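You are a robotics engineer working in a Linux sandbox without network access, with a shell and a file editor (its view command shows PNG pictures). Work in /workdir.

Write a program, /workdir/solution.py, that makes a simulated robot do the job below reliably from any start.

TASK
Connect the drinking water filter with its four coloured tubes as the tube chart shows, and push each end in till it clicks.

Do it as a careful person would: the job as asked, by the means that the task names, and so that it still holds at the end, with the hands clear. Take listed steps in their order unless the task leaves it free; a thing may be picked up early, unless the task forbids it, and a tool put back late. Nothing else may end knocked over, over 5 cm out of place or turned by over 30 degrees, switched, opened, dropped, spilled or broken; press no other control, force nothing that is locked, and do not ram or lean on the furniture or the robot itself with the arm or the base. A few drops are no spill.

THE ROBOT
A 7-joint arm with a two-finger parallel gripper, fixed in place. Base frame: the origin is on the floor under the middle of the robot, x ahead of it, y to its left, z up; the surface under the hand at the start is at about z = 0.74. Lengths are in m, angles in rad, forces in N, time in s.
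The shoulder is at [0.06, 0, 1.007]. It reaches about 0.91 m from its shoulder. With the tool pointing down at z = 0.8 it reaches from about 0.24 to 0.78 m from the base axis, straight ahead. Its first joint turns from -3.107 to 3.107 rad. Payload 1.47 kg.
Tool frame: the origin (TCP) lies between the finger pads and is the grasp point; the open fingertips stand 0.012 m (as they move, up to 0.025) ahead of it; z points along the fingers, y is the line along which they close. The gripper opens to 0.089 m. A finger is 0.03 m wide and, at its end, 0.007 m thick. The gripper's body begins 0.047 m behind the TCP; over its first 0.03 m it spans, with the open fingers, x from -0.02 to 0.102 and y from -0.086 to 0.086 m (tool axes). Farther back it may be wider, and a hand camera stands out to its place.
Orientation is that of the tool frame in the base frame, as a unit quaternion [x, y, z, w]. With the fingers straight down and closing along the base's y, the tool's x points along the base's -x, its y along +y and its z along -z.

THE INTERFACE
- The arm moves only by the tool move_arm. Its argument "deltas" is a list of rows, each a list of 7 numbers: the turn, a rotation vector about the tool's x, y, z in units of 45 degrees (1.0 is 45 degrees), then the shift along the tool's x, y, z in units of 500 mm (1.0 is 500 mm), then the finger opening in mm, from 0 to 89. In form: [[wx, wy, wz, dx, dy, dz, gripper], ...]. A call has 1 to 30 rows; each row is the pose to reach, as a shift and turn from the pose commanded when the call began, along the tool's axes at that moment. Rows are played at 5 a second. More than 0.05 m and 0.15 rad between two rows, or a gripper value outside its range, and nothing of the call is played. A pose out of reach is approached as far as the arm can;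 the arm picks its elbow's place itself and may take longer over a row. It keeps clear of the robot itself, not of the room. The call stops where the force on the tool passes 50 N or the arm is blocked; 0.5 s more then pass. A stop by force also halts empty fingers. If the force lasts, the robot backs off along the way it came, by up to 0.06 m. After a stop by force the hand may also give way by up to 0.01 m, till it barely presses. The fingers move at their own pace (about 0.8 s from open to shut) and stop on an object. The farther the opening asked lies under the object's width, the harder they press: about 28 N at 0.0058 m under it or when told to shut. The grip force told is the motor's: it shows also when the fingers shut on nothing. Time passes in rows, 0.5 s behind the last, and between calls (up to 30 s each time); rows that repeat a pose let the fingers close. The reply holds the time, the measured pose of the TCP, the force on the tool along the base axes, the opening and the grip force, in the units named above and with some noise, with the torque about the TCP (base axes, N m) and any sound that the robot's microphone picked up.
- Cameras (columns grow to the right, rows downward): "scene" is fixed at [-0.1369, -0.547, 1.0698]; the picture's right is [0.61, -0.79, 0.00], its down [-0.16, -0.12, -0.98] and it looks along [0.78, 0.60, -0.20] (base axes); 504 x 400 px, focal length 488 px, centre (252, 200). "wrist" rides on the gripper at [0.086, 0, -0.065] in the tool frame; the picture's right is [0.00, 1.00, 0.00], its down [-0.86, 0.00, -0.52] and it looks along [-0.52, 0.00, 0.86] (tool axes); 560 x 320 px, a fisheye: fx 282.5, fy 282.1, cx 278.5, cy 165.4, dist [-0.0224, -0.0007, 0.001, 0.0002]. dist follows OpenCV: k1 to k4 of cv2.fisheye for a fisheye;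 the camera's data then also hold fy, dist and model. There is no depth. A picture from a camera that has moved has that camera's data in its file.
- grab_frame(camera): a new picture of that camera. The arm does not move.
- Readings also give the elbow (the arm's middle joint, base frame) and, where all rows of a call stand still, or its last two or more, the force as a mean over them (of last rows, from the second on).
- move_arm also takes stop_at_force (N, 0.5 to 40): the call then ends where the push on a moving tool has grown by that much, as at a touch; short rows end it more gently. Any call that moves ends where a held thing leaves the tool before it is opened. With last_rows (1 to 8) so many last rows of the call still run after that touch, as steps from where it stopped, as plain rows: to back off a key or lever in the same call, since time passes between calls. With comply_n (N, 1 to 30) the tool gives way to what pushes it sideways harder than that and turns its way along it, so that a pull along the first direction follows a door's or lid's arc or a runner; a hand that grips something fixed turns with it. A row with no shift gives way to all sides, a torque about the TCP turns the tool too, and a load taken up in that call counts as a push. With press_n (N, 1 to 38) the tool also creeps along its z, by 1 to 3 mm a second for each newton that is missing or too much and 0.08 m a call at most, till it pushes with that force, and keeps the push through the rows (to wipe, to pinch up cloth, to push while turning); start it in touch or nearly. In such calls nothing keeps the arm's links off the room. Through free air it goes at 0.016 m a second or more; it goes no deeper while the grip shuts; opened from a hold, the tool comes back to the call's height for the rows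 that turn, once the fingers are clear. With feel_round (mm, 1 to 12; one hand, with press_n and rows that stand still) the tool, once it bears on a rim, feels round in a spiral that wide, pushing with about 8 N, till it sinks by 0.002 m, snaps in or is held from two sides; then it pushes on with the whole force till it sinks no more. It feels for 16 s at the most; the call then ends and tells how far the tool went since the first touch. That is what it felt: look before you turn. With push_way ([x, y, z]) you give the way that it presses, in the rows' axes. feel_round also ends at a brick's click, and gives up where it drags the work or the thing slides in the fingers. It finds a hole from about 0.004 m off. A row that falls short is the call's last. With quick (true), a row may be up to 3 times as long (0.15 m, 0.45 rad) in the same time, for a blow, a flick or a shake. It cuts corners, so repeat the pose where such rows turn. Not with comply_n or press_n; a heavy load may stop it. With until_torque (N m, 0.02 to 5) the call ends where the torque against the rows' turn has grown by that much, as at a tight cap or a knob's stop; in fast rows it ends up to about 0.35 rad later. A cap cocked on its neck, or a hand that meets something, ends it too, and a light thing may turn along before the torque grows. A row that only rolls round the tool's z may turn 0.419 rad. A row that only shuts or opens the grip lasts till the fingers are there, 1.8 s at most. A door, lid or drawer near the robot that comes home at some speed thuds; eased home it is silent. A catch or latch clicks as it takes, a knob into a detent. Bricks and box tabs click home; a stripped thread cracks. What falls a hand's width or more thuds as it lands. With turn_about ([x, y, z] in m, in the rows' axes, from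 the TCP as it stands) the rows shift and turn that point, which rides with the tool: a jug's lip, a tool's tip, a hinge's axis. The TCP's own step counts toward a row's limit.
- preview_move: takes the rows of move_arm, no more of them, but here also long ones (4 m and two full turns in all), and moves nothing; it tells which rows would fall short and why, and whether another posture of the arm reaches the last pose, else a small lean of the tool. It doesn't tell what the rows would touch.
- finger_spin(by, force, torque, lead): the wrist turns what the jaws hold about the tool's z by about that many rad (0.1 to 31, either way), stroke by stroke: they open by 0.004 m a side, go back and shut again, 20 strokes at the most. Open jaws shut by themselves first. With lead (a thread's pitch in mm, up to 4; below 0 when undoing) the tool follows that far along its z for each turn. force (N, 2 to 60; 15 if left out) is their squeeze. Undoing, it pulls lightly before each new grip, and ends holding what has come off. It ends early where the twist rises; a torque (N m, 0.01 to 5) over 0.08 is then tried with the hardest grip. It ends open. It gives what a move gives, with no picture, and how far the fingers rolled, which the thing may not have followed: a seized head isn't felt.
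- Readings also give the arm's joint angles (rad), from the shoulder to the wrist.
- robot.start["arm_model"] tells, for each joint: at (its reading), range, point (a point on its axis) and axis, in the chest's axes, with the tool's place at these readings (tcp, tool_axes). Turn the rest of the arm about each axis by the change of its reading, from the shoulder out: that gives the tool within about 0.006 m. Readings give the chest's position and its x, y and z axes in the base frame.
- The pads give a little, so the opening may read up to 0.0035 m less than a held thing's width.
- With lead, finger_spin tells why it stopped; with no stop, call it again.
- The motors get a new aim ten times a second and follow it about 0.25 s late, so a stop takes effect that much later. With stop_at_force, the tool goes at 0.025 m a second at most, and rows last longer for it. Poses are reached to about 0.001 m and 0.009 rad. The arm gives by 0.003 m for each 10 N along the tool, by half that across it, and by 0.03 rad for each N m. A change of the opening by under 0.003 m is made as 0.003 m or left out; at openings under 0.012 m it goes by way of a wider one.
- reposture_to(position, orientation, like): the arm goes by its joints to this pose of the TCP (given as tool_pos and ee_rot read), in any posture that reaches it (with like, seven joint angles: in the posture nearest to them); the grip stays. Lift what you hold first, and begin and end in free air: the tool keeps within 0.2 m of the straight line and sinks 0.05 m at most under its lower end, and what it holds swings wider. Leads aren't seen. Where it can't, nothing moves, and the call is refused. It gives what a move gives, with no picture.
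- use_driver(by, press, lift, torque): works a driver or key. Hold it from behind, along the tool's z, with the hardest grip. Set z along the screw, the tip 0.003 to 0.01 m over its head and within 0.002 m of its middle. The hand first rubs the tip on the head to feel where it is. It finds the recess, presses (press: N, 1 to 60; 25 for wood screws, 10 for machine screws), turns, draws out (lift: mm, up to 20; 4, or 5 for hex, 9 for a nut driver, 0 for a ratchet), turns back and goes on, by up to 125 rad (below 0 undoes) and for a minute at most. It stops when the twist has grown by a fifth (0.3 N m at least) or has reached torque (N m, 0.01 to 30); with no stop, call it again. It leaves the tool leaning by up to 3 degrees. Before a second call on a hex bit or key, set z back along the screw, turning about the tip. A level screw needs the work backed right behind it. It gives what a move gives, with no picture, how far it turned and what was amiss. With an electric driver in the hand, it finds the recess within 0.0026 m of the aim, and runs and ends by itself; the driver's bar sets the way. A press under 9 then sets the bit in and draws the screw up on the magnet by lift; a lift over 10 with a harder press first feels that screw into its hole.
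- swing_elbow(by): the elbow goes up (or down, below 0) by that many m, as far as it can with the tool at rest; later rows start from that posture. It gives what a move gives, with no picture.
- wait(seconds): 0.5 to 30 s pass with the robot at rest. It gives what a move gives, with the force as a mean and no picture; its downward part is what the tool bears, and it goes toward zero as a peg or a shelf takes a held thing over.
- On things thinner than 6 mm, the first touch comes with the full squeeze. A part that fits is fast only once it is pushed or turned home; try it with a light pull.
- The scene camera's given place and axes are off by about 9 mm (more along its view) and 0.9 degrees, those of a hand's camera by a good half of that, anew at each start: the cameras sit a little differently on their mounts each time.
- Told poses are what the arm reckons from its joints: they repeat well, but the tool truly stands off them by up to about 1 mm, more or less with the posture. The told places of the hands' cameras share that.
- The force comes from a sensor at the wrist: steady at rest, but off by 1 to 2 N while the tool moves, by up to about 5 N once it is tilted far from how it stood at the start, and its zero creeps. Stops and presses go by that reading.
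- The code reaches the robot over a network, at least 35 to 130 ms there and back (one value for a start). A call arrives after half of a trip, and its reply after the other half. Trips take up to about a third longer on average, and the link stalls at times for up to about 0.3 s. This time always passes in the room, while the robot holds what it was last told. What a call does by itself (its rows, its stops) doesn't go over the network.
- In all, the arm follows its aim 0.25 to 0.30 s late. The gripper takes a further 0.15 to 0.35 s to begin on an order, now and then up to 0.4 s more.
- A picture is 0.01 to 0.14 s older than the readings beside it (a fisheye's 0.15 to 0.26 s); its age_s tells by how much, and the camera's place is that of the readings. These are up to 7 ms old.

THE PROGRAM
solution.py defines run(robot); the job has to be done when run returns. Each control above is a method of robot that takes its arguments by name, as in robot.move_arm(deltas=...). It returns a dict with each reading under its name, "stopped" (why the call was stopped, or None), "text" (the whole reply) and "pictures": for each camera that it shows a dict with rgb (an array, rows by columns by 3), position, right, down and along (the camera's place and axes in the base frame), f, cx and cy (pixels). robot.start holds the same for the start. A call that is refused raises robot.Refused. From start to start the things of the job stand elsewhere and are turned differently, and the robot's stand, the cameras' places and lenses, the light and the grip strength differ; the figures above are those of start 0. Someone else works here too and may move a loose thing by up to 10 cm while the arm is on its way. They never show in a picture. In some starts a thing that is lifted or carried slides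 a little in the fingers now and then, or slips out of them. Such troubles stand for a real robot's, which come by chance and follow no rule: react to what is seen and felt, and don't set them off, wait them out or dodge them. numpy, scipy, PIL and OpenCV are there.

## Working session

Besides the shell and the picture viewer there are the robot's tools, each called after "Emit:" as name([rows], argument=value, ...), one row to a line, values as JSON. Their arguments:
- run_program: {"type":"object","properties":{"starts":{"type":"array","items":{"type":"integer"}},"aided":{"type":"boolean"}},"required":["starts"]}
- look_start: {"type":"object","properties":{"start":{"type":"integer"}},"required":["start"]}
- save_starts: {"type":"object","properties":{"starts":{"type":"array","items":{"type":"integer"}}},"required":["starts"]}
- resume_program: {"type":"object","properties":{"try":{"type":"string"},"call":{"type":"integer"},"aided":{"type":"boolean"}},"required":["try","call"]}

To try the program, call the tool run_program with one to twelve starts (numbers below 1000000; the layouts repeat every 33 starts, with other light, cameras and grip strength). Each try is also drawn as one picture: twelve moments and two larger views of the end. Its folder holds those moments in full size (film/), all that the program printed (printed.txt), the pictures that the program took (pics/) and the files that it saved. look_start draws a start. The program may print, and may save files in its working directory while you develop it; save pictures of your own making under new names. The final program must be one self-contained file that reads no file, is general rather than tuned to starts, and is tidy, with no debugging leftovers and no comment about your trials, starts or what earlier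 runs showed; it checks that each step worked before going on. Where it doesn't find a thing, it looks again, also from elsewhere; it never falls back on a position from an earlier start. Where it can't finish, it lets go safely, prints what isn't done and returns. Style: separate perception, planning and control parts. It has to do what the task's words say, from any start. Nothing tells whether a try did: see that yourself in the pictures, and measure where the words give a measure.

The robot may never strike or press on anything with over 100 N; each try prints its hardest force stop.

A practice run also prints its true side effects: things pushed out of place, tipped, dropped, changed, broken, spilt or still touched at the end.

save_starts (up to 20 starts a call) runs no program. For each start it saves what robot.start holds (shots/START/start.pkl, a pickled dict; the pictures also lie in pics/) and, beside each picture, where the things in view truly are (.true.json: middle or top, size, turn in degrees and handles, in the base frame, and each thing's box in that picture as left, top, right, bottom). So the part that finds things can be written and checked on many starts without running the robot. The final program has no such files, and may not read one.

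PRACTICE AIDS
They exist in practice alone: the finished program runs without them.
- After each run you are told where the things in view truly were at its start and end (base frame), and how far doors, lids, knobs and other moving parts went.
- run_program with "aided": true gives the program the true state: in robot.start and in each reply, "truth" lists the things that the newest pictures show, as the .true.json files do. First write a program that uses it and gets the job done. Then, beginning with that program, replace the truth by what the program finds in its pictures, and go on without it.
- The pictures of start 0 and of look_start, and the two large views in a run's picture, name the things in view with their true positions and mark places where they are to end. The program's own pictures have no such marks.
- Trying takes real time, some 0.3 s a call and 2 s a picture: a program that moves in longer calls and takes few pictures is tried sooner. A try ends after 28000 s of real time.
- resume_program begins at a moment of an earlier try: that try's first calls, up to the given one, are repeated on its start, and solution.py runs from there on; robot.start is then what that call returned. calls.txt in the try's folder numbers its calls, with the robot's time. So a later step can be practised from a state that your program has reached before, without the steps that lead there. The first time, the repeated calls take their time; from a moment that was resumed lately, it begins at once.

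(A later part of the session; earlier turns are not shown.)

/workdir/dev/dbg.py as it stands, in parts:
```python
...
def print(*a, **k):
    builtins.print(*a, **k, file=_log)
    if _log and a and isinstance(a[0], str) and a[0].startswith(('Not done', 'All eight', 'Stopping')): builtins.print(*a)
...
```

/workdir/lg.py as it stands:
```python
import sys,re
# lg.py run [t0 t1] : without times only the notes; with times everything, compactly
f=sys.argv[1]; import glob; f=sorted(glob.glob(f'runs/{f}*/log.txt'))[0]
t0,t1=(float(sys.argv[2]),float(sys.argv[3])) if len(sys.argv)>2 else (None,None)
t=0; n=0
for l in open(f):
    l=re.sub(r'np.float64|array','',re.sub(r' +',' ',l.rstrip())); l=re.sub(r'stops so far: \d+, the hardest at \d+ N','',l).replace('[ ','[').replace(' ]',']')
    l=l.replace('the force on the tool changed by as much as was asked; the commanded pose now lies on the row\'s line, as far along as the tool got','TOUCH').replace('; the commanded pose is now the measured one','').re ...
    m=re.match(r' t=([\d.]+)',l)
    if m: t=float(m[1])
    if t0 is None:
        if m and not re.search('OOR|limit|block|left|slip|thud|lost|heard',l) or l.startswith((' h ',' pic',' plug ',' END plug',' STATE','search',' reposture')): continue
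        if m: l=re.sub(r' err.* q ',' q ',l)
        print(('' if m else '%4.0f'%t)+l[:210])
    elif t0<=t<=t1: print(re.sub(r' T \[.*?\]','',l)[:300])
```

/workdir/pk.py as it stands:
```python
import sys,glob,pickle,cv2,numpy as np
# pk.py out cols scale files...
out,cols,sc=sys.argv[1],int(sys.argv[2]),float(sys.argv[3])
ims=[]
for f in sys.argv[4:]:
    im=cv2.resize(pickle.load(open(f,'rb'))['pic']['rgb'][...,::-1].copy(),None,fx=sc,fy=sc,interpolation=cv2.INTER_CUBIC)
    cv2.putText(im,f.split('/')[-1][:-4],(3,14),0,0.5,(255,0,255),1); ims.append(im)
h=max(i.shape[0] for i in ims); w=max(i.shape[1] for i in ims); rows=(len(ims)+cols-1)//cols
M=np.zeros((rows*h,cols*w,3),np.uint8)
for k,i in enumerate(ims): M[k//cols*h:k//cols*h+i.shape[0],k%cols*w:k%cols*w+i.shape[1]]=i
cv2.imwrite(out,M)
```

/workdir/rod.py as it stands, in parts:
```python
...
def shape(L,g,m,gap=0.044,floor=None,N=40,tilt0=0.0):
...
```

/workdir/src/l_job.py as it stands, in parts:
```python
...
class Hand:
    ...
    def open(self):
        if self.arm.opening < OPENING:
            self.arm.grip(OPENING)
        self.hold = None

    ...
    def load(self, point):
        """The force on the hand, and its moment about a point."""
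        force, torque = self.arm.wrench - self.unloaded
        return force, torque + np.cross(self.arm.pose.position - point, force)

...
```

Emit:
run_program(starts=[0,2,5,7,9,10,12,13,16,20,22,26], aided=true)

```text
start 0: the program ran to its end; ended at 1178 s after 582 calls; force stops 0; side effects: purifier chart on the floor; picture: runs/017_start0/film.png
truly, at the start (base frame, m): red tube middle [0.707, -0.275, 0.744]; red tube end middle [0.609, -0.3, 0.747], turned -63.0 degrees; red tube end middle [0.629, -0.339, 0.747], turned -63.0 degrees; yellow tube middle [0.745, 0.319, 0.746]; yellow tube end middle [0.623, 0.365, 0.748], turned -100.0 degrees; yellow tube end middle [0.616, 0.319, 0.748], turned -103.0 degrees; green tube middle [0.618, -0.199, 0.744]; green tube end middle [0.486, -0.211, 0.747], turned -61.0 degrees; green tube end middle [0.507, -0.25, 0.747], turned -61.0 degrees; blue tube middle [0.561, 0.492, 0.744]; blue tube end middle [0.461, 0.481, 0.747], turned -71.0 degrees; blue tube end middle [0.475, 0.44, 0.747], turned -71.0 degrees; drinking water filter middle [0.552, 0.044, 0.778], turned -89.0 degrees; tube chart middle [0.843, 0.081, 0.873], turned -91.0 degrees
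truly, at the end (base frame, m): red tube middle [0.544, 0.186, 0.91]; red tube end middle [0.621, 0.171, 0.822], turned 101.0 degrees; red tube end middle [0.476, 0.227, 0.822], turned -104.0 degrees; green tube middle [0.491, 0.033, 0.919]; green tube end middle [0.477, 0.167, 0.822], turned -177.0 degrees; green tube end middle [0.555, -0.08, 0.822], turned -177.0 degrees; blue tube middle [0.558, -0.108, 0.912]; blue tube end middle [0.483, -0.083, 0.822], turned -63.0 degrees; blue tube end middle [0.629, -0.139, 0.822], turned -69.0 degrees; drinking water filter middle [0.552, 0.044, 0.778], turned -89.0 degrees
Not done: yellow tube in SEDIMENT OUT, yellow tube in CARBON IN

start 2: the program ran to its end; ended at 783 s after 393 calls; force stops 0; side effects: none; picture: runs/017_start2/film.png
truly, at the start (base frame, m): red tube middle [0.625, -0.33, 0.744]; red tube end middle [0.525, -0.336, 0.747], turned -73.0 degrees; red tube end middle [0.538, -0.379, 0.747], turned -73.0 degrees; yellow tube middle [0.702, 0.383, 0.744]; yellow tube end middle [0.576, 0.353, 0.748], turned -66.0 degrees; yellow tube end middle [0.593, 0.31, 0.747], turned -66.0 degrees; green tube middle [0.602, -0.204, 0.744]; green tube end middle [0.473, -0.233, 0.747], turned -60.0 degrees; green tube end middle [0.495, -0.271, 0.747], turned -60.0 degrees; blue tube middle [0.623, 0.396, 0.747]; blue tube end middle [0.571, 0.482, 0.748], turned -135.0 degrees; blue tube end middle [0.534, 0.447, 0.748], turned -133.0 degrees; drinking water filter middle [0.546, 0.051, 0.778], turned -87.0 degrees
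truly, at the end (base frame, m): red tube middle [0.538, 0.203, 0.911]; red tube end middle [0.611, 0.179, 0.822], turned -121.0 degrees; red tube end middle [0.465, 0.231, 0.822], turned -121.0 degrees; yellow tube middle [0.557, 0.041, 0.919]; yellow tube end middle [0.625, -0.07, 0.822], turned 63.0 degrees; yellow tube end middle [0.539, 0.176, 0.822], turned -118.0 degrees; green tube middle [0.502, 0.042, 0.927]; green tube end middle [0.468, 0.171, 0.822], turned -164.0 degrees; green tube end middle [0.553, -0.074, 0.822], turned -141.0 degrees; blue tube middle [0.556, -0.101, 0.913]; blue tube end middle [0.482, -0.078, 0.822], turned 9.0 degrees; blue tube end middle [0.628, -0.13, 0.822], turned 4.0 degrees; drinking water filter middle [0.546, 0.051, 0.778], turned -87.0 degrees
All eight ends are home.

start 5: the program ran to its end; ended at 787 s after 386 calls; force stops 0; side effects: none; picture: runs/017_start5/film.png
truly, at the start (base frame, m): red tube middle [0.567, -0.315, 0.744]; red tube end middle [0.474, -0.276, 0.747], turned -100.0 degrees; red tube end middle [0.466, -0.32, 0.747], turned -100.0 degrees; yellow tube middle [0.606, 0.305, 0.749]; yellow tube end middle [0.479, 0.316, 0.747], turned -85.0 degrees; yellow tube end middle [0.482, 0.272, 0.748], turned -85.0 degrees; green tube middle [0.69, -0.277, 0.745]; green tube end middle [0.561, -0.261, 0.747], turned -87.0 degrees; green tube end middle [0.564, -0.305, 0.748], turned -88.0 degrees; blue tube middle [0.668, 0.304, 0.744]; blue tube end middle [0.586, 0.362, 0.747], turned -112.0 degrees; blue tube end middle [0.569, 0.321, 0.747], turned -112.0 degrees
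truly, at the end (base frame, m): red tube middle [0.58, 0.153, 0.911]; red tube end middle [0.654, 0.132, 0.822], turned -119.0 degrees; red tube end middle [0.506, 0.177, 0.822], turned -123.0 degrees; yellow tube middle [0.596, -0.018, 0.905]; yellow tube end middle [0.68, -0.116, 0.822], turned 47.0 degrees; yellow tube end middle [0.583, 0.124, 0.822], turned -108.0 degrees; green tube middle [0.557, -0.008, 0.926]; green tube end middle [0.512, 0.117, 0.822], turned 176.0 degrees; green tube end middle [0.609, -0.124, 0.822], turned 179.0 degrees; blue tube middle [0.615, -0.15, 0.912]; blue tube end middle [0.538, -0.131, 0.822], turned -70.0 degrees; blue tube end middle [0.686, -0.176, 0.821], turned -49.0 degrees; drinking water filter middle [0.596, 0.0, 0.778], turned -84.0 degrees
All eight ends are home.

start 7: the program ran to its end; ended at 841 s after 375 calls; force stops 0; side effects: none; picture: runs/017_start7/film.png
truly, at the start (base frame, m): red tube middle [0.659, -0.262, 0.744]; red tube end middle [0.568, -0.305, 0.747], turned -52.0 degrees; red tube end middle [0.595, -0.34, 0.747], turned -52.0 degrees; yellow tube middle [0.516, 0.417, 0.744]; yellow tube end middle [0.397, 0.366, 0.747], turned -57.0 degrees; yellow tube end middle [0.42, 0.329, 0.747], turned -57.0 degrees; green tube middle [0.538, -0.145, 0.745]; green tube end middle [0.45, -0.053, 0.747], turned -101.0 degrees; green tube end middle [0.441, -0.096, 0.747], turned -101.0 degrees; blue tube middle [0.613, 0.566, 0.744]; blue tube end middle [0.522, 0.525, 0.747], turned -53.0 degrees; blue tube end middle [0.548, 0.49, 0.747], turned -53.0 degrees; drinking water filter middle [0.618, 0.11, 0.778], turned -91.0 degrees
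truly, at the end (base frame, m): red tube middle [0.621, 0.26, 0.912]; red tube end middle [0.693, 0.234, 0.822], turned -143.0 degrees; red tube end middle [0.551, 0.297, 0.822], turned -119.0 degrees; yellow tube middle [0.611, 0.096, 0.854]; yellow tube end middle [0.687, -0.016, 0.822], turned 21.0 degrees; yellow tube end middle [0.621, 0.235, 0.822], turned -105.0 degrees; green tube middle [0.627, 0.133, 0.892]; green tube end middle [0.616, -0.014, 0.822], turned 5.0 degrees; green tube end middle [0.549, 0.237, 0.822], turned 9.0 degrees; blue tube middle [0.617, -0.043, 0.912]; blue tube end middle [0.544, -0.013, 0.822], turned -64.0 degrees; blue tube end middle [0.686, -0.076, 0.822], turned -74.0 degrees; drinking water filter middle [0.618, 0.11, 0.778], turned -91.0 degrees
All eight ends are home.

start 9: the program crashed; ended at 1301 s after 538 calls; force stops 0; side effects: none; picture: runs/017_start9/film.png
truly, at the start (base frame, m): red tube middle [0.681, -0.345, 0.744]; red tube end middle [0.583, -0.367, 0.747], turned -65.0 degrees; red tube end middle [0.602, -0.407, 0.747], turned -65.0 degrees; yellow tube middle [0.471, 0.095, 0.786]; yellow tube end middle [0.375, 0.168, 0.748], turned -111.0 degrees; yellow tube end middle [0.361, 0.127, 0.748], turned -114.0 degrees; green tube middle [0.548, -0.307, 0.744]; green tube end middle [0.426, -0.266, 0.747], turned -99.0 degrees; green tube end middle [0.419, -0.309, 0.747], turned -99.0 degrees; blue tube middle [0.685, 0.402, 0.744]; blue tube end middle [0.591, 0.436, 0.747], turned -97.0 degrees; blue tube end middle [0.585, 0.392, 0.747], turned -97.0 degrees; drinking water filter middle [0.561, -0.002, 0.778], turned -85.0 degrees
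truly, at the end (base frame, m): red tube middle [0.589, 0.119, 0.907]; red tube end middle [0.623, 0.129, 0.822], turned -170.0 degrees; red tube end middle [0.591, 0.121, 0.801], turned -170.0 degrees; yellow tube middle [0.487, 0.168, 0.843]; yellow tube end middle [0.526, 0.09, 0.764], turned -134.0 degrees; yellow tube end middle [0.551, 0.123, 0.822], turned -110.0 degrees; green tube middle [0.545, 0.002, 0.925]; green tube end middle [0.571, -0.126, 0.823], turned 160.0 degrees; green tube end middle [0.48, 0.117, 0.822], turned 21.0 degrees; blue tube middle [0.575, -0.154, 0.912]; blue tube end middle [0.5, -0.132, 0.822], turned -62.0 degrees; blue tube end middle [0.648, -0.18, 0.822], turned -76.0 degrees; drinking water filter middle [0.561, -0.002, 0.778], turned -85.0 degrees; tube chart middle [0.861, -0.019, 0.873], turned -88.0 degrees
Traceback (most recent call last):
  File "solution.py", line 1694, in run
    job.run()
    ~~~~~~~^^
  File "solution.py", line 1463, in run
    self.connect_all()
    ~~~~~~~~~~~~~~~~^^
  File "solution.py", line 1468, in connect_all
    self.connect(tube)
    ~~~~~~~~~~~~^^^^^^
  File "solution.py", line 1493, in connect
    self.plug_second(tube)
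    ~~~~~~~~~~~~~~~~^^^^^^
  File "solution.py", line 1626, in plug_second
    ends = self.locate(tube)
  File "solution.py", line 1521, in locate
    views = views[-4:] + [self.eyes.look_from(pose, room, plugs) for pose in poses]
                          ~~~~~~~~~~~~~~~~~~~^^^^^^^^^^^^^^^^^^^
  File "solution.py", line 1288, in look_from
    self.arm.travel(pose, room)
    ~~~~~~~~~~~~~~~^^^^^^^^^^^^
  File "solution.py", line 1230, in travel
    if not self.drifted() and self.follow(plan_route(self.aim, goal, room), room) and not self.drifted():
                              ~~~~~~~~~~~^^^^^^^^^^^^^^^^^^^^^^^^^^^^^^^^^^^^^^^^
  File "solution.py", line 1190, in follow
    if not (self.feel(poses) if careful else self.play(poses)):
                                             ~~~~~~~~~^^^^^^^
  File "solution.py", line 1161, in play
    dbg_move(self, part[-1])  #DBG
    ~~~~~~~~^^^^^^^^^^^^^^^^
  File "solution.py", line 1245, in dbg_move
    if r['t'] > 1300: raise RuntimeError('dev time cap')
                      ^^^^^^^^^^^^^^^^^^^^^^^^^^^^^^^^^^
RuntimeError: dev time cap

start 10: the program crashed; ended at 1301 s after 545 calls; force stops 1, the hardest at 50 N; side effects: none; picture: runs/017_start10/film.png
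truly, at the start (base frame, m): red tube middle [0.741, -0.277, 0.747]; red tube end middle [0.66, -0.331, 0.748], turned -44.0 degrees; red tube end middle [0.671, -0.347, 0.748], turned -56.0 degrees; yellow tube middle [0.614, 0.421, 0.744]; yellow tube end middle [0.485, 0.405, 0.747], turned -73.0 degrees; yellow tube end middle [0.498, 0.363, 0.747], turned -73.0 degrees; green tube middle [0.667, -0.24, 0.744]; green tube end middle [0.554, -0.175, 0.747], turned -111.0 degrees; green tube end middle [0.541, -0.217, 0.747], turned -110.0 degrees; blue tube middle [0.613, 0.536, 0.744]; blue tube end middle [0.513, 0.533, 0.747], turned -76.0 degrees; blue tube end middle [0.524, 0.491, 0.747], turned -76.0 degrees; drinking water filter middle [0.629, 0.112, 0.778], turned -90.0 degrees
truly, at the end (base frame, m): red tube middle [0.588, 0.317, 0.906]; red tube end middle [0.586, 0.318, 0.801], turned -139.0 degrees; red tube end middle [0.558, 0.297, 0.822], turned -139.0 degrees; yellow tube middle [0.66, 0.291, 0.811]; yellow tube end middle [0.629, 0.237, 0.822], turned -65.0 degrees; green tube middle [0.61, 0.114, 0.928]; green tube end middle [0.558, 0.237, 0.822], turned -155.0 degrees; green tube end middle [0.629, -0.013, 0.822], turned -83.0 degrees; blue tube middle [0.668, -0.035, 0.776]; blue tube end middle [0.57, -0.032, 0.777], turned -70.0 degrees; blue tube end middle [0.571, -0.039, 0.761], turned -93.0 degrees; drinking water filter middle [0.629, 0.112, 0.778], turned -90.0 degrees; tube chart middle [0.891, 0.021, 0.873], turned -94.0 degrees
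Traceback (most recent call last):
  File "solution.py", line 1694, in run
    job.run()
    ~~~~~~~^^
  File "solution.py", line 1463, in run
    self.connect_all()
    ~~~~~~~~~~~~~~~~^^
  File "solution.py", line 1468, in connect_all
    self.connect(tube)
    ~~~~~~~~~~~~^^^^^^
  File "solution.py", line 1490, in connect
    self.plug_first(tube)
    ~~~~~~~~~~~~~~~^^^^^^
  File "solution.py", line 1600, in plug_first
    ends = self.locate(tube)
  File "solution.py", line 1521, in locate
    views = views[-4:] + [self.eyes.look_from(pose, room, plugs) for pose in poses]
                          ~~~~~~~~~~~~~~~~~~~^^^^^^^^^^^^^^^^^^^
  File "solution.py", line 1288, in look_from
    self.arm.travel(pose, room)
    ~~~~~~~~~~~~~~~^^^^^^^^^^^^
  File "solution.py", line 1230, in travel
    if not self.drifted() and self.follow(plan_route(self.aim, goal, room), room) and not self.drifted():
                              ~~~~~~~~~~~^^^^^^^^^^^^^^^^^^^^^^^^^^^^^^^^^^^^^^^^
  File "solution.py", line 1190, in follow
    if not (self.feel(poses) if careful else self.play(poses)):
                                             ~~~~~~~~~^^^^^^^
  File "solution.py", line 1161, in play
    dbg_move(self, part[-1])  #DBG
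    ~~~~~~~~^^^^^^^^^^^^^^^^
  File "solution.py", line 1245, in dbg_move
    if r['t'] > 1300: raise RuntimeError('dev time cap')
                      ^^^^^^^^^^^^^^^^^^^^^^^^^^^^^^^^^^
RuntimeError: dev time cap

start 12: the program ran to its end; ended at 831 s after 422 calls; force stops 0; side effects: none; picture: runs/017_start12/film.png
truly, at the start (base frame, m): red tube middle [0.641, -0.484, 0.744]; red tube end middle [0.56, -0.425, 0.747], turned -113.0 degrees; red tube end middle [0.542, -0.465, 0.747], turned -113.0 degrees; yellow tube middle [0.558, 0.094, 0.779]; yellow tube end middle [0.443, 0.134, 0.747], turned -96.0 degrees; yellow tube end middle [0.438, 0.091, 0.747], turned -96.0 degrees; green tube middle [0.531, -0.267, 0.744]; green tube end middle [0.414, -0.206, 0.747], turned -85.0 degrees; green tube end middle [0.418, -0.25, 0.747], turned -85.0 degrees; blue tube middle [0.624, 0.26, 0.744]; blue tube end middle [0.525, 0.243, 0.747], turned -67.0 degrees; blue tube end middle [0.542, 0.202, 0.747], turned -67.0 degrees; drinking water filter middle [0.674, -0.049, 0.778], turned -90.0 degrees
truly, at the end (base frame, m): red tube middle [0.674, 0.104, 0.911]; red tube end middle [0.746, 0.077, 0.822], turned -124.0 degrees; red tube end middle [0.603, 0.136, 0.822], turned -116.0 degrees; yellow tube middle [0.674, -0.063, 0.915]; yellow tube end middle [0.746, -0.173, 0.822], turned 32.0 degrees; yellow tube end middle [0.675, 0.076, 0.822], turned -112.0 degrees; green tube middle [0.601, -0.063, 0.906]; green tube end middle [0.603, 0.076, 0.822], turned 179.0 degrees; green tube end middle [0.674, -0.173, 0.822], turned 178.0 degrees; blue tube middle [0.676, -0.203, 0.912]; blue tube end middle [0.603, -0.174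, 0.822], turned -69.0 degrees; blue tube end middle [0.746, -0.234, 0.822], turned -80.0 degrees; drinking water filter middle [0.674, -0.049, 0.778], turned -90.0 degrees
All eight ends are home.

start 13: the program ran to its end; ended at 924 s after 401 calls; force stops 0; side effects: none; picture: runs/017_start13/film.png
truly, at the start (base frame, m): red tube middle [0.49, -0.354, 0.744]; red tube end middle [0.401, -0.309, 0.747], turned -104.0 degrees; red tube end middle [0.39, -0.351, 0.747], turned -104.0 degrees; yellow tube middle [0.504, 0.271, 0.744]; yellow tube end middle [0.377, 0.245, 0.747], turned -69.0 degrees; yellow tube end middle [0.393, 0.204, 0.747], turned -69.0 degrees; green tube middle [0.524, -0.213, 0.755]; green tube end middle [0.401, -0.176, 0.747], turned -95.0 degrees; green tube end middle [0.398, -0.22, 0.747], turned -95.0 degrees; blue tube middle [0.592, 0.37, 0.744]; blue tube end middle [0.492, 0.374, 0.747], turned -79.0 degrees; blue tube end middle [0.5, 0.331, 0.747], turned -80.0 degrees
truly, at the end (base frame, m): red tube middle [0.579, 0.153, 0.911]; red tube end middle [0.649, 0.124, 0.822], turned -140.0 degrees; red tube end middle [0.51, 0.192, 0.822], turned -113.0 degrees; yellow tube middle [0.574, -0.005, 0.912]; yellow tube end middle [0.578, 0.128, 0.822], turned 30.0 degrees; yellow tube end middle [0.634, -0.126, 0.822], turned 150.0 degrees; green tube middle [0.456, 0.105, 0.907]; green tube end middle [0.506, 0.132, 0.822], turned -171.0 degrees; green tube end middle [0.487, 0.12, 0.774], turned -172.0 degrees; blue tube middle [0.562, -0.15, 0.913]; blue tube end middle [0.49, -0.117, 0.823], turned -55.0 degrees; blue tube end middle [0.63, -0.186, 0.822], turned -72.0 degrees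; drinking water filter middle [0.57, 0.003, 0.778], turned -94.0 degrees
Not done: green tube in CARBON OUT

start 16: the program crashed; ended at 1309 s after 487 calls; force stops 0; side effects: purifier blue tube a is still touched; picture: runs/017_start16/film.png
truly, at the start (base frame, m): red tube middle [0.472, -0.364, 0.744]; red tube end middle [0.372, -0.35, 0.747], turned -86.0 degrees; red tube end middle [0.376, -0.394, 0.747], turned -86.0 degrees; yellow tube middle [0.479, 0.173, 0.744]; yellow tube end middle [0.372, 0.15, 0.747], turned -95.0 degrees; yellow tube end middle [0.368, 0.106, 0.747], turned -95.0 degrees; green tube middle [0.468, -0.238, 0.751]; green tube end middle [0.4, -0.175, 0.747], turned -64.0 degrees; green tube end middle [0.419, -0.214, 0.747], turned -63.0 degrees; blue tube middle [0.514, 0.276, 0.744]; blue tube end middle [0.421, 0.314, 0.747], turned -99.0 degrees; blue tube end middle [0.414, 0.27, 0.747], turned -99.0 degrees; drinking water filter middle [0.593, -0.052, 0.778], turned -90.0 degrees
truly, at the end (base frame, m): red tube middle [0.678, 0.117, 0.759]; red tube end middle [0.587, 0.156, 0.761], turned -101.0 degrees; red tube end middle [0.581, 0.133, 0.761], turned -111.0 degrees; yellow tube middle [0.601, -0.058, 0.899]; yellow tube end middle [0.665, -0.177, 0.822], turned 6.0 degrees; yellow tube end middle [0.593, 0.072, 0.822], turned -121.0 degrees; green tube middle [0.455, 0.062, 0.819]; green tube end middle [0.52, 0.072, 0.822], turned 169.0 degrees; green tube end middle [0.456, 0.037, 0.781], turned 138.0 degrees; blue tube middle [0.562, -0.201, 0.912]; blue tube end middle [0.524, -0.177, 0.831], turned -62.0 degrees; blue tube end middle [0.554, -0.202, 0.806], turned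 -60.0 degrees; drinking water filter middle [0.593, -0.052, 0.778], turned -90.0 degrees; tube chart middle [0.836, 0.041, 0.873], turned -88.0 degrees
Traceback (most recent call last):
  File "solution.py", line 1694, in run
    job.run()
    ~~~~~~~^^
  File "solution.py", line 1463, in run
    self.connect_all()
    ~~~~~~~~~~~~~~~~^^
  File "solution.py", line 1468, in connect_all
    self.connect(tube)
    ~~~~~~~~~~~~^^^^^^
  File "solution.py", line 1490, in connect
    self.plug_first(tube)
    ~~~~~~~~~~~~~~~^^^^^^
  File "solution.py", line 1623, in plug_first
    self.insert(tube, port, azimuth)
    ~~~~~~~~~~~^^^^^^^^^^^^^^^^^^^^^
  File "solution.py", line 1655, in insert
    self.hand.insert(top, azimuth)
    ~~~~~~~~~~~~~~~~^^^^^^^^^^^^^^
  File "solution.py", line 1442, in insert
    self.find_hole(top, azimuth)
    ~~~~~~~~~~~~~~^^^^^^^^^^^^^^
  File "solution.py", line 1398, in find_hole
    self.arm.play([self.arm.aim] * 3, press_n=13, feel_round=6, push_way=(-self.arm.aim.frame[2]).tolist())
    ~~~~~~~~~~~~~^^^^^^^^^^^^^^^^^^^^^^^^^^^^^^^^^^^^^^^^^^^^^^^^^^^^^^^^^^^^^^^^^^^^^^^^^^^^^^^^^^^^^^^^^^
  File "solution.py", line 1161, in play
    dbg_move(self, part[-1])  #DBG
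    ~~~~~~~~^^^^^^^^^^^^^^^^
  File "solution.py", line 1245, in dbg_move
    if r['t'] > 1300: raise RuntimeError('dev time cap')
                      ^^^^^^^^^^^^^^^^^^^^^^^^^^^^^^^^^^
RuntimeError: dev time cap

start 20: the program crashed; ended at 1302 s after 650 calls; force stops 0; side effects: none; picture: runs/017_start20/film.png
truly, at the start (base frame, m): red tube middle [0.511, -0.292, 0.744]; red tube end middle [0.412, -0.272, 0.747], turned -88.0 degrees; red tube end middle [0.413, -0.316, 0.747], turned -89.0 degrees; yellow tube middle [0.566, 0.318, 0.744]; yellow tube end middle [0.436, 0.319, 0.747], turned -80.0 degrees; yellow tube end middle [0.443, 0.276, 0.747], turned -82.0 degrees; green tube middle [0.465, -0.206, 0.753]; green tube end middle [0.381, -0.149, 0.747], turned -61.0 degrees; green tube end middle [0.402, -0.188, 0.747], turned -60.0 degrees; blue tube middle [0.659, 0.373, 0.747]; blue tube end middle [0.564, 0.347, 0.753], turned -61.0 degrees; blue tube end middle [0.574, 0.32, 0.748], turned -69.0 degrees; drinking water filter middle [0.586, 0.001, 0.778], turned -89.0 degrees; tube chart middle [0.84, -0.008, 0.873], turned -83.0 degrees
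truly, at the end (base frame, m): red tube middle [0.582, 0.152, 0.912]; red tube end middle [0.654, 0.127, 0.822], turned -145.0 degrees; red tube end middle [0.51, 0.184, 0.822], turned -137.0 degrees; yellow tube middle [0.596, -0.009, 0.918]; yellow tube end middle [0.66, -0.122, 0.822], turned 29.0 degrees; yellow tube end middle [0.583, 0.125, 0.822], turned -124.0 degrees; green tube middle [0.517, -0.014, 0.875]; green tube end middle [0.511, 0.124, 0.822], turned -158.0 degrees; green tube end middle [0.588, -0.124, 0.822], turned 172.0 degrees; blue tube middle [0.588, -0.155, 0.908]; blue tube end middle [0.517, -0.126, 0.822], turned 77.0 degrees; blue tube end middle [0.662, -0.183, 0.822], turned 55.0 degrees; drinking water filter middle [0.585, 0.001, 0.778], turned -89.0 degrees; tube chart middle [0.84, -0.008, 0.873], turned -83.0 degrees
Traceback (most recent call last):
  File "solution.py", line 1694, in run
    job.run()
    ~~~~~~~^^
  File "solution.py", line 1463, in run
    self.connect_all()
    ~~~~~~~~~~~~~~~~^^
  File "solution.py", line 1469, in connect_all
    self.inspect()
    ~~~~~~~~~~~~^^
  File "solution.py", line 1682, in inspect
    views = [self.eyes.look_from(pose, self.scene.room()) for pose in inspection_views(self.scene.room(), side)]
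             ~~~~~~~~~~~~~~~~~~~^^^^^^^^^^^^^^^^^^^^^^^^^
  File "solution.py", line 1288, in look_from
    self.arm.travel(pose, room)
    ~~~~~~~~~~~~~~~^^^^^^^^^^^^
  File "solution.py", line 1230, in travel
    if not self.drifted() and self.follow(plan_route(self.aim, goal, room), room) and not self.drifted():
                              ~~~~~~~~~~~^^^^^^^^^^^^^^^^^^^^^^^^^^^^^^^^^^^^^^^^
  File "solution.py", line 1190, in follow
    if not (self.feel(poses) if careful else self.play(poses)):
                                             ~~~~~~~~~^^^^^^^
  File "solution.py", line 1161, in play
    dbg_move(self, part[-1])  #DBG
    ~~~~~~~~^^^^^^^^^^^^^^^^
  File "solution.py", line 1245, in dbg_move
    if r['t'] > 1300: raise RuntimeError('dev time cap')
                      ^^^^^^^^^^^^^^^^^^^^^^^^^^^^^^^^^^
RuntimeError: dev time cap

start 22: the program ran to its end; ended at 1112 s after 519 calls; force stops 0; side effects: purifier yellow tube a on the floor; purifier yellow tube b on the floor; picture: runs/017_start22/film.png
truly, at the start (base frame, m): red tube middle [0.582, -0.344, 0.744]; red tube end middle [0.482, -0.353, 0.747], turned -72.0 degrees; red tube end middle [0.495, -0.395, 0.747], turned -72.0 degrees; yellow tube middle [0.802, 0.214, 0.744]; yellow tube end middle [0.7, 0.244, 0.747], turned -126.0 degrees; yellow tube end middle [0.674, 0.209, 0.747], turned -126.0 degrees; green tube middle [0.571, -0.262, 0.755]; green tube end middle [0.45, -0.216, 0.747], turned -97.0 degrees; green tube end middle [0.446, -0.259, 0.747], turned -97.0 degrees; blue tube middle [0.54, 0.203, 0.744]; blue tube end middle [0.441, 0.224, 0.747], turned -89.0 degrees; blue tube end middle [0.442, 0.18, 0.747], turned -89.0 degrees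; drinking water filter middle [0.61, -0.054, 0.778], turned -92.0 degrees
truly, at the end (base frame, m): red tube middle [0.614, 0.082, 0.904]; red tube end middle [0.546, 0.134, 0.822], turned 162.0 degrees; red tube end middle [0.686, 0.068, 0.822], turned -98.0 degrees; green tube middle [0.598, -0.044, 0.925]; green tube end middle [0.604, -0.178, 0.822], turned 88.0 degrees; green tube end middle [0.543, 0.074, 0.822], turned 19.0 degrees; blue tube middle [0.604, -0.207, 0.912]; blue tube end middle [0.533, -0.176, 0.822], turned -61.0 degrees; blue tube end middle [0.674, -0.241, 0.822], turned -90.0 degrees; drinking water filter middle [0.61, -0.054, 0.778], turned -92.0 degrees
Not done: yellow tube in SEDIMENT OUT, yellow tube in CARBON IN

start 26: the program ran to its end; ended at 889 s after 420 calls; force stops 0; side effects: none; picture: runs/017_start26/film.png
truly, at the start (base frame, m): red tube middle [0.621, -0.292, 0.744]; red tube end middle [0.521, -0.3, 0.747], turned -73.0 degrees; red tube end middle [0.534, -0.342, 0.747], turned -73.0 degrees; yellow tube middle [0.71, 0.343, 0.744]; yellow tube end middle [0.581, 0.349, 0.747], turned -83.0 degrees; yellow tube end middle [0.586, 0.305, 0.747], turned -83.0 degrees; green tube middle [0.538, -0.169, 0.746]; green tube end middle [0.437, -0.105, 0.747], turned -73.0 degrees; green tube end middle [0.45, -0.147, 0.747], turned -72.0 degrees; blue tube middle [0.675, 0.452, 0.744]; blue tube end middle [0.585, 0.496, 0.747], turned -103.0 degrees; blue tube end middle [0.575, 0.454, 0.747], turned -103.0 degrees; drinking water filter middle [0.657, 0.049, 0.778], turned -88.0 degrees
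truly, at the end (base frame, m): red tube middle [0.651, 0.2, 0.911]; red tube end middle [0.724, 0.177, 0.823], turned -126.0 degrees; red tube end middle [0.578, 0.231, 0.822], turned -105.0 degrees; yellow tube middle [0.655, 0.033, 0.873]; yellow tube end middle [0.734, -0.073, 0.822], turned 3.0 degrees; yellow tube end middle [0.652, 0.173, 0.822], turned -105.0 degrees; green tube middle [0.622, 0.031, 0.888]; green tube end middle [0.58, 0.17, 0.822], turned -155.0 degrees; green tube end middle [0.662, -0.076, 0.823], turned 37.0 degrees; blue tube middle [0.663, -0.106, 0.912]; blue tube end middle [0.59, -0.079, 0.822], turned -63.0 degrees; blue tube end middle [0.736, -0.133, 0.822], turned -86.0 degrees; drinking water filter middle [0.657, 0.049, 0.778], turned -88.0 degrees
All eight ends are home.
```

```bash
cd /workdir; python3 lg.py 017_start0 | grep -v '^ *[0-9]* push' | head -70
```

```text
  20cal 28 0.24 0.54 [2.6 4. 5.4 -9.7 6. 2.7] [0.552 0.0443 0.8164 0.0235]
  32 END found2 yellow m0.81 [0.6111 0.3195 0.7485] az+90 -103 tilt 89.7 err [0.3 -0.6 0.5] true yaw -103.0 tilt 91
  32 move [((1.2), 85, ([167., 5., 0.]), ([0.625, 0.317, 0.769])), None]
  44 END take yellow m0.86 [0.6118 0.3187 0.7475] az+90 -102 tilt 89.9 err [1.1 -1.5 -0.5] true yaw -103.0 tilt 91
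  48 END held yellow m0.00 [0.6118 0.3187 0.7476] az+90 -103 tilt 90.2 err [1.1 -0.4 -1.4] true yaw -102.0 tilt 91
  48 held [-0. 0. -0.] 0.013
  61 lay [0.33 0.2 0.7475] [0.33 -0. 0.7475]
 106 END found2 yellow m0.85 [0.4709 0.2706 0.7514] az+90 103 tilt 96.6 err [-0.3 0.4 -0.2] true yaw -105.0 tilt 99
 106 move [None, ((0.7), 90, ([6., -0., 0.]), ([0.416, 0.259, 0.767]))]
 130 lay [0.33 0.2 0.7475] [0.33 -0. 0.7475]
 t=141.4 [0.3319 0.0123 0.8262] [-90 0 1] q [0.2 -0.5 -0.2 2.9 -0.1 0.7 1.7] el 1.29 heard: thud
 t=143.2 [0.3344 0.0088 0.8567] [-75 -12 0] q [0.3 -0.5 -0.5 2.8 -0. 0.8 1.3] el 1.29 heard: thud
 175 move [None, None]
 175The yellow tube: no part of it can be taken.
 184 follow [(([0.552, 0.044, 0.816, 0.025]), 7), (([0.552, 0.044, 0.816, 0.025]), 7)]
 227 move [None, None]
 227The yellow tube: no part of it can be taken.
 236 follow [(([0.552, 0.044, 0.816, 0.025]), 7), (([0.552, 0.044, 0.816, 0.025]), 7)]
 279 move [None, None]
 279The yellow tube: no part of it can be taken.
 288 follow [(([0.552, 0.044, 0.816, 0.025]), 7), (([0.552, 0.044, 0.816, 0.025]), 7)]
 295 END found2 green m0.90 [0.4819 -0.214 0.7486] az+90 -62 tilt 90.8 err [0.7 -0.5 1.5] true yaw -61.0 tilt 90
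 295 END found2 green m0.90 [0.5027 -0.2522 0.7486] az+90 -63 tilt 90.8 err [0.5 0.3 1.5] true yaw -61.0 tilt 90
 295 plan 4.0 1.4 lean 45 [-152. 45. -0.] -1
 298 END take green m0.87 [0.4818 -0.2145 0.7475] az+90 -62 tilt 90.0 err [0.5 -0.9 0.5] true yaw -61.0 tilt 90
 303 END held green m0.00 [0.4818 -0.2146 0.7476] az+90 -62 tilt 90.0 err [0.6 -0. 0.6] true yaw -61.0 tilt 90
 303 held [0.4 4.8 0.3] 0.027
 316 END held green m0.00 [0.5456 -0.1809 1.0495] az+90 -62 tilt 23.6 err [0.5 0.1 0.5] true yaw -61.0 tilt 26
 316 held [-0. 0. 0.] 0.033
 316 areas [0. 284.]
 316 first POLISH IN 90 -1
 326 END held green m0.00 [0.4768 0.1679 0.9359] az+90 180 tilt 23.6 err [-0.2 -1.2 -0.1] true yaw 180.0 tilt 27
 326 held [-0. 0. 0.] 0.032
 326 aim 3 [0.5 -0.5 0. -0.8] [0.3 -0.4 0.]
 t=344.6 [0.4786 0.1904 0.8385] [85 -49 -1] q [0.5 0.6 0.3 1.7 -0.7 1.6 -0.5] el 1.21 heard: snap
 352 PLUGGED green POLISH IN 1 0.0005
 362 END found2 green m0.85 [0.4213 0.1262 0.7558] az+90 26 tilt 26.9 err [0.2 -0.6 1.6] true yaw 171.0 tilt 25
 362 second CARBON OUT 1.5 0.7 lean 39 [-88. -15. 14.] round 76 to -68
 366 END take green m0.87 [0.4216 0.1258 0.7562] az+90 26 tilt 27.5 err [0.5 -0.9 2.] true yaw 171.0 tilt 25
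 371 END held green m0.00 [0.4214 0.1259 0.7562] az+90 26 tilt 27.5 err [0.3 -0.9 2.] true yaw 170.0 tilt 25
 371 held [-0. 0. 0.] 0.02
 387 END held green m0.00 [0.5555 -0.081 0.8865] az+90 23 tilt 17.2 err [-0.1 -1.5 1.6] true yaw -166.0 tilt 15
 387 held [-0. 0. 0.] 0.026
 387 aim 3 [-0.8 0.3 0. 1.1] [-0.6 0.3 0.]
 t=405.0 [0.5608 -0.0959 0.8454] [-72 -39 -1] q [-0.3 0.6 -0.1 1.6 0.5 1.5 0.6] el 1.21 heard: snap
 412 PLUGGED green CARBON OUT 1 0.0005
 418 END found2 red m0.90 [0.6243 -0.3413 0.7485] az+90 -64 tilt 89.2 err [0.1 0.1 1.5] true yaw -63.0 tilt 90
 418 END found2 red m0.83 [0.6049 -0.3025 0.7482] az+90 -63 tilt 89.2 err [0.7 -0.1 1.3] true yaw -63.0 tilt 90
 418 move [((1.3), 105, ([-154., -15., -0.]), ([0.63 , -0.339, 0.77])), None]
 424 END take red m0.90 [0.6251 -0.3412 0.7475] az+90 -64 tilt 90.0 err [1. 0.2 0.5] true yaw -63.0 tilt 90
 429 END held red m0.00 [0.6247 -0.3405 0.7475] az+90 -64 tilt 90.0 err [0.6 0.9 0.5] true yaw -64.0 tilt 90
 429 held [2.6 1.2 -0.] 0.001
 442 lay [0.33 -0.2 0.7475] [0.33 -0. 0.7475]
 468 END found2 red m0.94 [0.4131 -0.0213 0.7479] az+90 157 tilt 90.5 err [-0. -0.3 0.8] true yaw 156.0 tilt 90
 468 END found2 red m0.90 [0.3303 0.0011 0.7476] az+90 175 tilt 89.6 err [-0.2 -0.3 0.6] true yaw 176.0 tilt 90
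 468 plan 2.7 1.0 lean 39 [85. 51. 0.] 1
 472 END take red m0.88 [0.3301 0.0006 0.7475] az+90 176 tilt 89.9 err [-0.4 -0.7 0.5] true yaw 176.0 tilt 90
 477 END held red m0.00 [0.33 0.0007 0.7473] az+90 176 tilt 90.0 err [-0.4 -0.7 0.3] true yaw 175.0 tilt 90
 477 held [-0.4 4.5 0.] 0.059
 490 END held red m0.00 [0.325 -0.0717 1.05] az+90 176 tilt 17.3 err [-0.1 -0.3 1.1] true yaw 176.0 tilt 18
 490 held [-0.6 3.9 0.1] 0.057
 490 areas [648. 281.]
 490 first SUPPLY 172 1
 495 END held red m0.00 [0.475 0.2278 0.936] az+90 -98 tilt 17.2 err [0.5 -0.4 1.2] true yaw -98.0 tilt 18
 495 held [-0.6 4.9 0.1] 0.058
 495 aim 2 [0.3 -0.1 0. -0.5] [0.4 -0. 0.]
 t=516.3 [0.4553 0.2318 0.841] [169 -38 1] q [-0. 0.1 0.7 2.5 -1.4 0.5 -1.1] el 1.30 heard: snap
 523 PLUGGED red SUPPLY 1 0.0005
 529 END found2 red m0.87 [0.4845 0.2583 0.7972] az+90 -6 tilt 12.1 err [-0.3 -0.5 1.4] true yaw -101.0 tilt 12
 529 second SEDIMENT IN 0.8 0.1 lean 32 [95. -44. 3.] round -95 to -68
```

View /workdir/runs/017_start0/film.png

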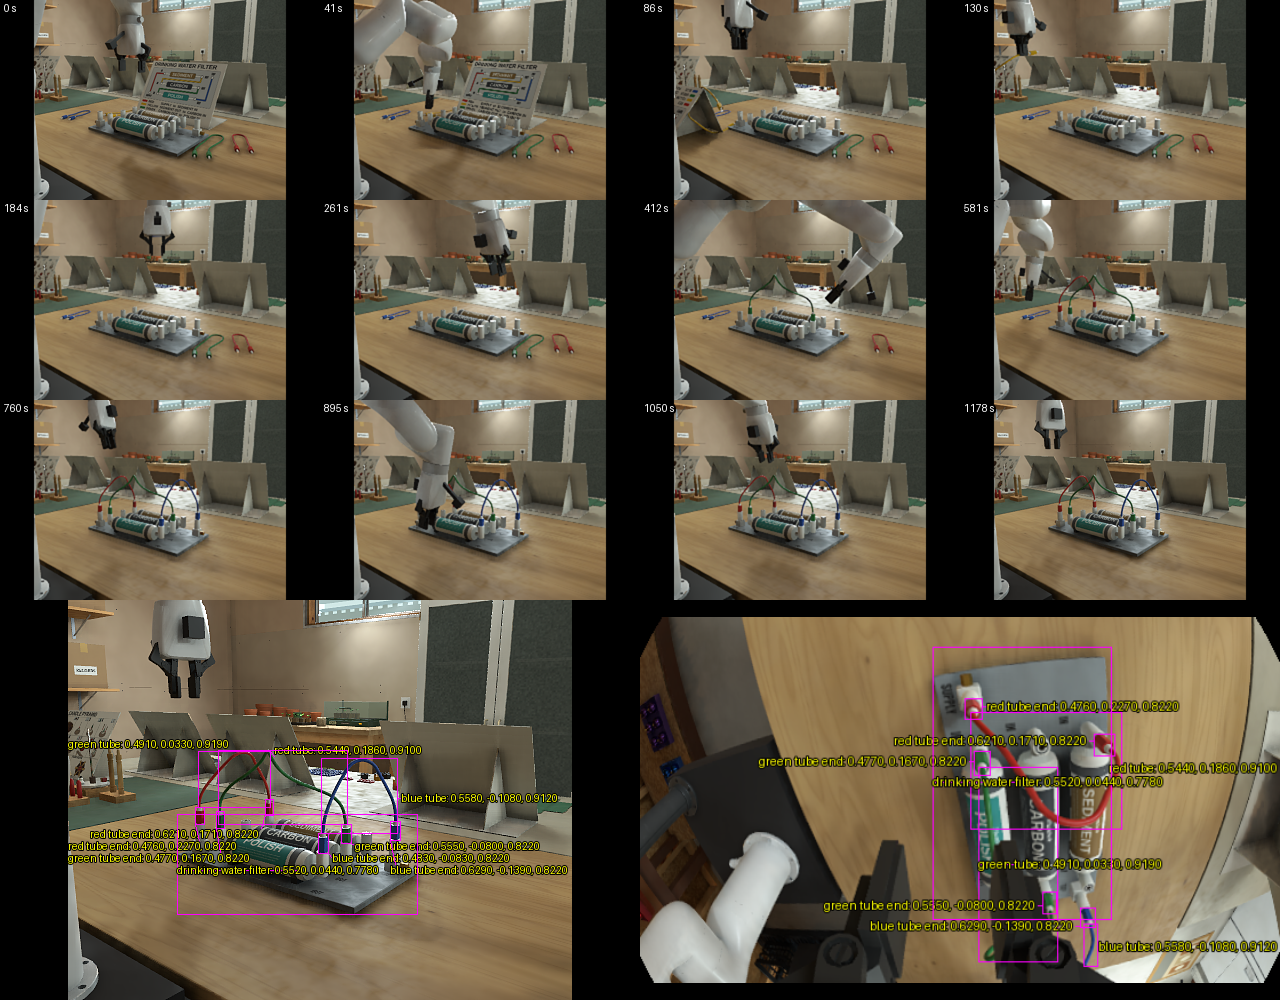

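```bash
cd /workdir && ls runs/017_start0/*.pkl | head -20; python3 pk.py viz/a.png 3 0.9 runs/017_start0/00[1-9]_*.pkl runs/017_start0/01[0-2]_*.pkl; python3 lg.py 017_start0 44 90
```

```text
runs/017_start0/001_overviews_wrist.pkl
runs/017_start0/002_survey_wrist.pkl
runs/017_start0/003_survey_wrist.pkl
runs/017_start0/004_survey_wrist.pkl
runs/017_start0/005_survey_wrist.pkl
runs/017_start0/006_survey_wrist.pkl
runs/017_start0/007_locate_wrist.pkl
runs/017_start0/008_locate_wrist.pkl
runs/017_start0/009_take_wrist.pkl
runs/017_start0/010_dbg_held_wrist.pkl
runs/017_start0/011_locate_wrist.pkl
runs/017_start0/012_locate_wrist.pkl
runs/017_start0/013_places_to_look_wrist.pkl
runs/017_start0/014_locate_wrist.pkl
runs/017_start0/015_locate_wrist.pkl
runs/017_start0/016_locate_wrist.pkl
runs/017_start0/017_locate_wrist.pkl
runs/017_start0/018_places_to_look_wrist.pkl
runs/017_start0/019_places_to_look_wrist.pkl
runs/017_start0/020_places_to_look_wrist.pkl
 t=46.0 [0.6263 0.3156 0.7686] [167 5 0] err [0.2 0.1 0.1] F [0.2, -0.3, -0.1] w 0.0309 q [0. 1. 0.7 1.3 -0.6 1.1 -2.1] el 1.12
 t=48.0 [0.6264 0.3156 0.7686] [167 5 0] err [0.3 0.1 0.1] F [-0.1, -0.3, 0.2] w 0.0163 q [0.1 1. 0.7 1.2 -0.6 1.1 -2.1] el 1.12
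 pic 10 dbg_held
 END held yellow m0.00 [0.6118 0.3187 0.7476] az+90 -103 tilt 90.2 err [1.1 -0.4 -1.4] true yaw -102.0 tilt 91
 held [-0. 0. -0.] 0.013
 t=61.3 [0.6254 0.2668 1.0719] [168 0 0] err [-0.2 -0.3 -0.3] F [0.0, -0.7, -1.9] w 0.0163 q [0.1 0.7 0.8 0.9 -0.5 1.7 -2.3] el 1.20
 lay [0.33 0.2 0.7475] [0.33 -0. 0.7475]
 t=67.9 [0.4006 0.2257 1.0727] [-29 0 0] err [0.6 -0.2 0.5] F [0.8, 0.6, -1.2] w 0.0167 q [-0.2 -0.3 0.7 2. 0.2 1.4 0.9] el 1.30
 t=70.2 [0.33 0.2133 1.0718] [-90 0 0] err [0. 0.2 -0.4] F [0.6, 0.0, -1.5] w 0.0167 q [-0.3 -0.6 0.7 2.2 0.4 1.5 1.8] el 1.26
 t=73.6 [0.3302 0.0145 0.7885] [-90 4 0] err [0.2 -0.3 -0.1] F [-0.9, -0.5, 1.0] w 0.0163 q [-0.5 -0.3 0.7 2.9 0.3 0.5 1.5] el 1.30
 t=75.0 [0.3297 0.0148 0.7702] [-90 4 0] err [-0.3 -0. 0.1] F [-0.6, -0.9, 0.5] w 0.0163 q [-0.5 -0.2 0.7 2.9 0.2 0.4 1.6] el 1.30
 t=76.7 [0.3298 0.0148 0.7704] [-90 5 0] err [-0.2 -0. 0.3] F [-0.2, 0.1, -0.1] w 0.0313 q [-0.5 -0.2 0.7 2.9 0.2 0.4 1.6] el 1.30
 t=77.7 [0.3296 0.0149 0.8302] [-90 4 0] err [-0.4 0.1 0.1] F [-0.4, 0.1, -0.1] w 0.0313 q [-0.4 -0.5 0.6 2.9 0.3 0.7 1.5] el 1.28
 t=79.7 [0.3335 0.0085 0.8569] [-75 -12 0] err [0.5 -0.4 -0.2] F [0.0, -0.1, 0.4] w 0.0313 q [-0.3 -0.5 0.3 2.8 0.4 0.9 0.9] el 1.29
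 pic 11 locate
 t=82.2 [0.3122 0.0872 0.833] [-75 33 0] err [0.2 0.2 -0.1] F [-0.7, 0.0, -0.9] w 0.0313 q [-0.3 -0.5 1.1 2.8 -0.1 0.8 2.] el 1.27
 t=84.6 [0.4001 0.1174 1.0898] [-75 0 0] err [-0.2 -0.1 -0.2] F [0.0, 0.1, 0.0] w 0.0313 q [-0.2 -0.5 0.4 2.1 0.2 1.5 1.5] el 1.29
 reposture
 t=86.0 [0.4 0.1173 1.0892] [-75 0 0] err [-0.3 -0.2 -0.8] F [-0.2, -0.1, 0.3] w 0.0313 q [0.3 -0.4 0. 2.1 0. 1.5 1.6] el 1.30
 t=88.4 [0.3115 0.0873 0.8329] [-75 33 0] err [-0.5 0.3 -0.2] F [-0.4, 0.1, -0.7] w 0.0313 q [0.3 -0.3 0.5 2.8 -0.5 0.9 2.4] el 1.30
 pic 12 locate
```

View /workdir/viz/a.png

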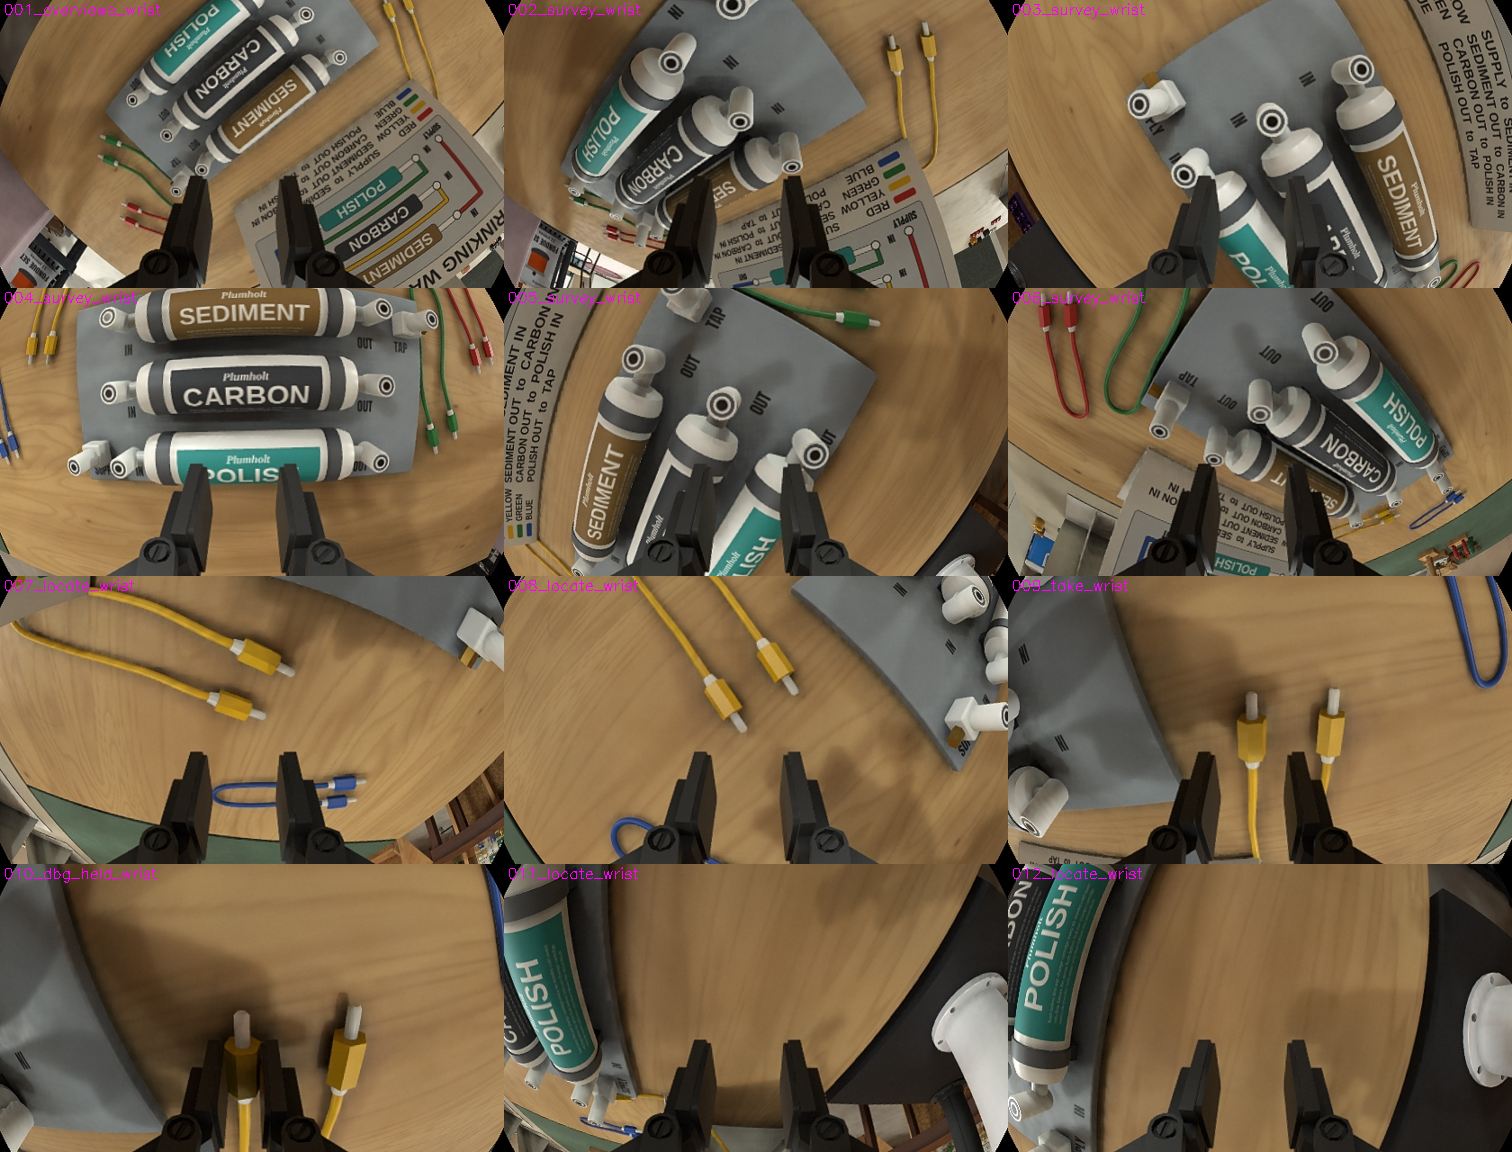

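```bash
cd /workdir && python3 - <<'E'
import pickle,cv2,numpy as np,json
def g(f): return pickle.load(open('runs/017_start0/'+f,'rb'))['pic']['rgb'][...,::-1]
a=g('001_overviews_wrist.pkl')[0:200,380:560]; b=g('002_survey_wrist.pkl')[60:260,380:560]; c=g('007_locate_wrist.pkl')[0:200,0:180]; d=g('005_survey_wrist.pkl')[120:320,0:180]
top=np.hstack([cv2.resize(x,None,fx=2.2,fy=2.2,interpolation=cv2.INTER_CUBIC) for x in (a,b,c,d)])
ims=[cv2.imread(f'runs/017_start0/film/{n}') for n in sorted(__import__('os').listdir('runs/017_start0/film'))[1:4]]
bot=np.hstack(ims); bot=cv2.resize(bot,(top.shape[1],int(bot.shape[0]*top.shape[1]/bot.shape[1])))
cv2.imwrite('viz/a.png',np.vstack([top,bot]))
for n in range(36):
    T={}
    for c in('scene','wrist'):
        for t in json.load(open(f'shots/{n}/pics/000_{c}.true.json'))['things']: T[t['name']]=t
    ch=T.get('tube chart'); f=T.get('drinking water filter')
    if n==0: print(ch)
    if ch: print(n,ch['centre'],ch['yaw'],ch['size'],'F',f and f['centre'][:2])
E
```

```text
{'name': 'tube chart', 'centre': [0.843, 0.081, 0.873], 'size': [0.42, 0.193, 0.265], 'yaw': -91.0, 'tilt': 0, 'foot_top_z': [0.74, 1.006], 'box': [133, 228, 430, 363]}
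0 [0.843, 0.081, 0.873] -91.0 [0.42, 0.193, 0.265] F [0.552, 0.044]
11 [0.816, -0.007, 0.873] -97.0 [0.42, 0.193, 0.265] F [0.542, 0.008]
20 [0.84, -0.008, 0.873] -83.0 [0.42, 0.193, 0.265] F [0.586, 0.001]
```

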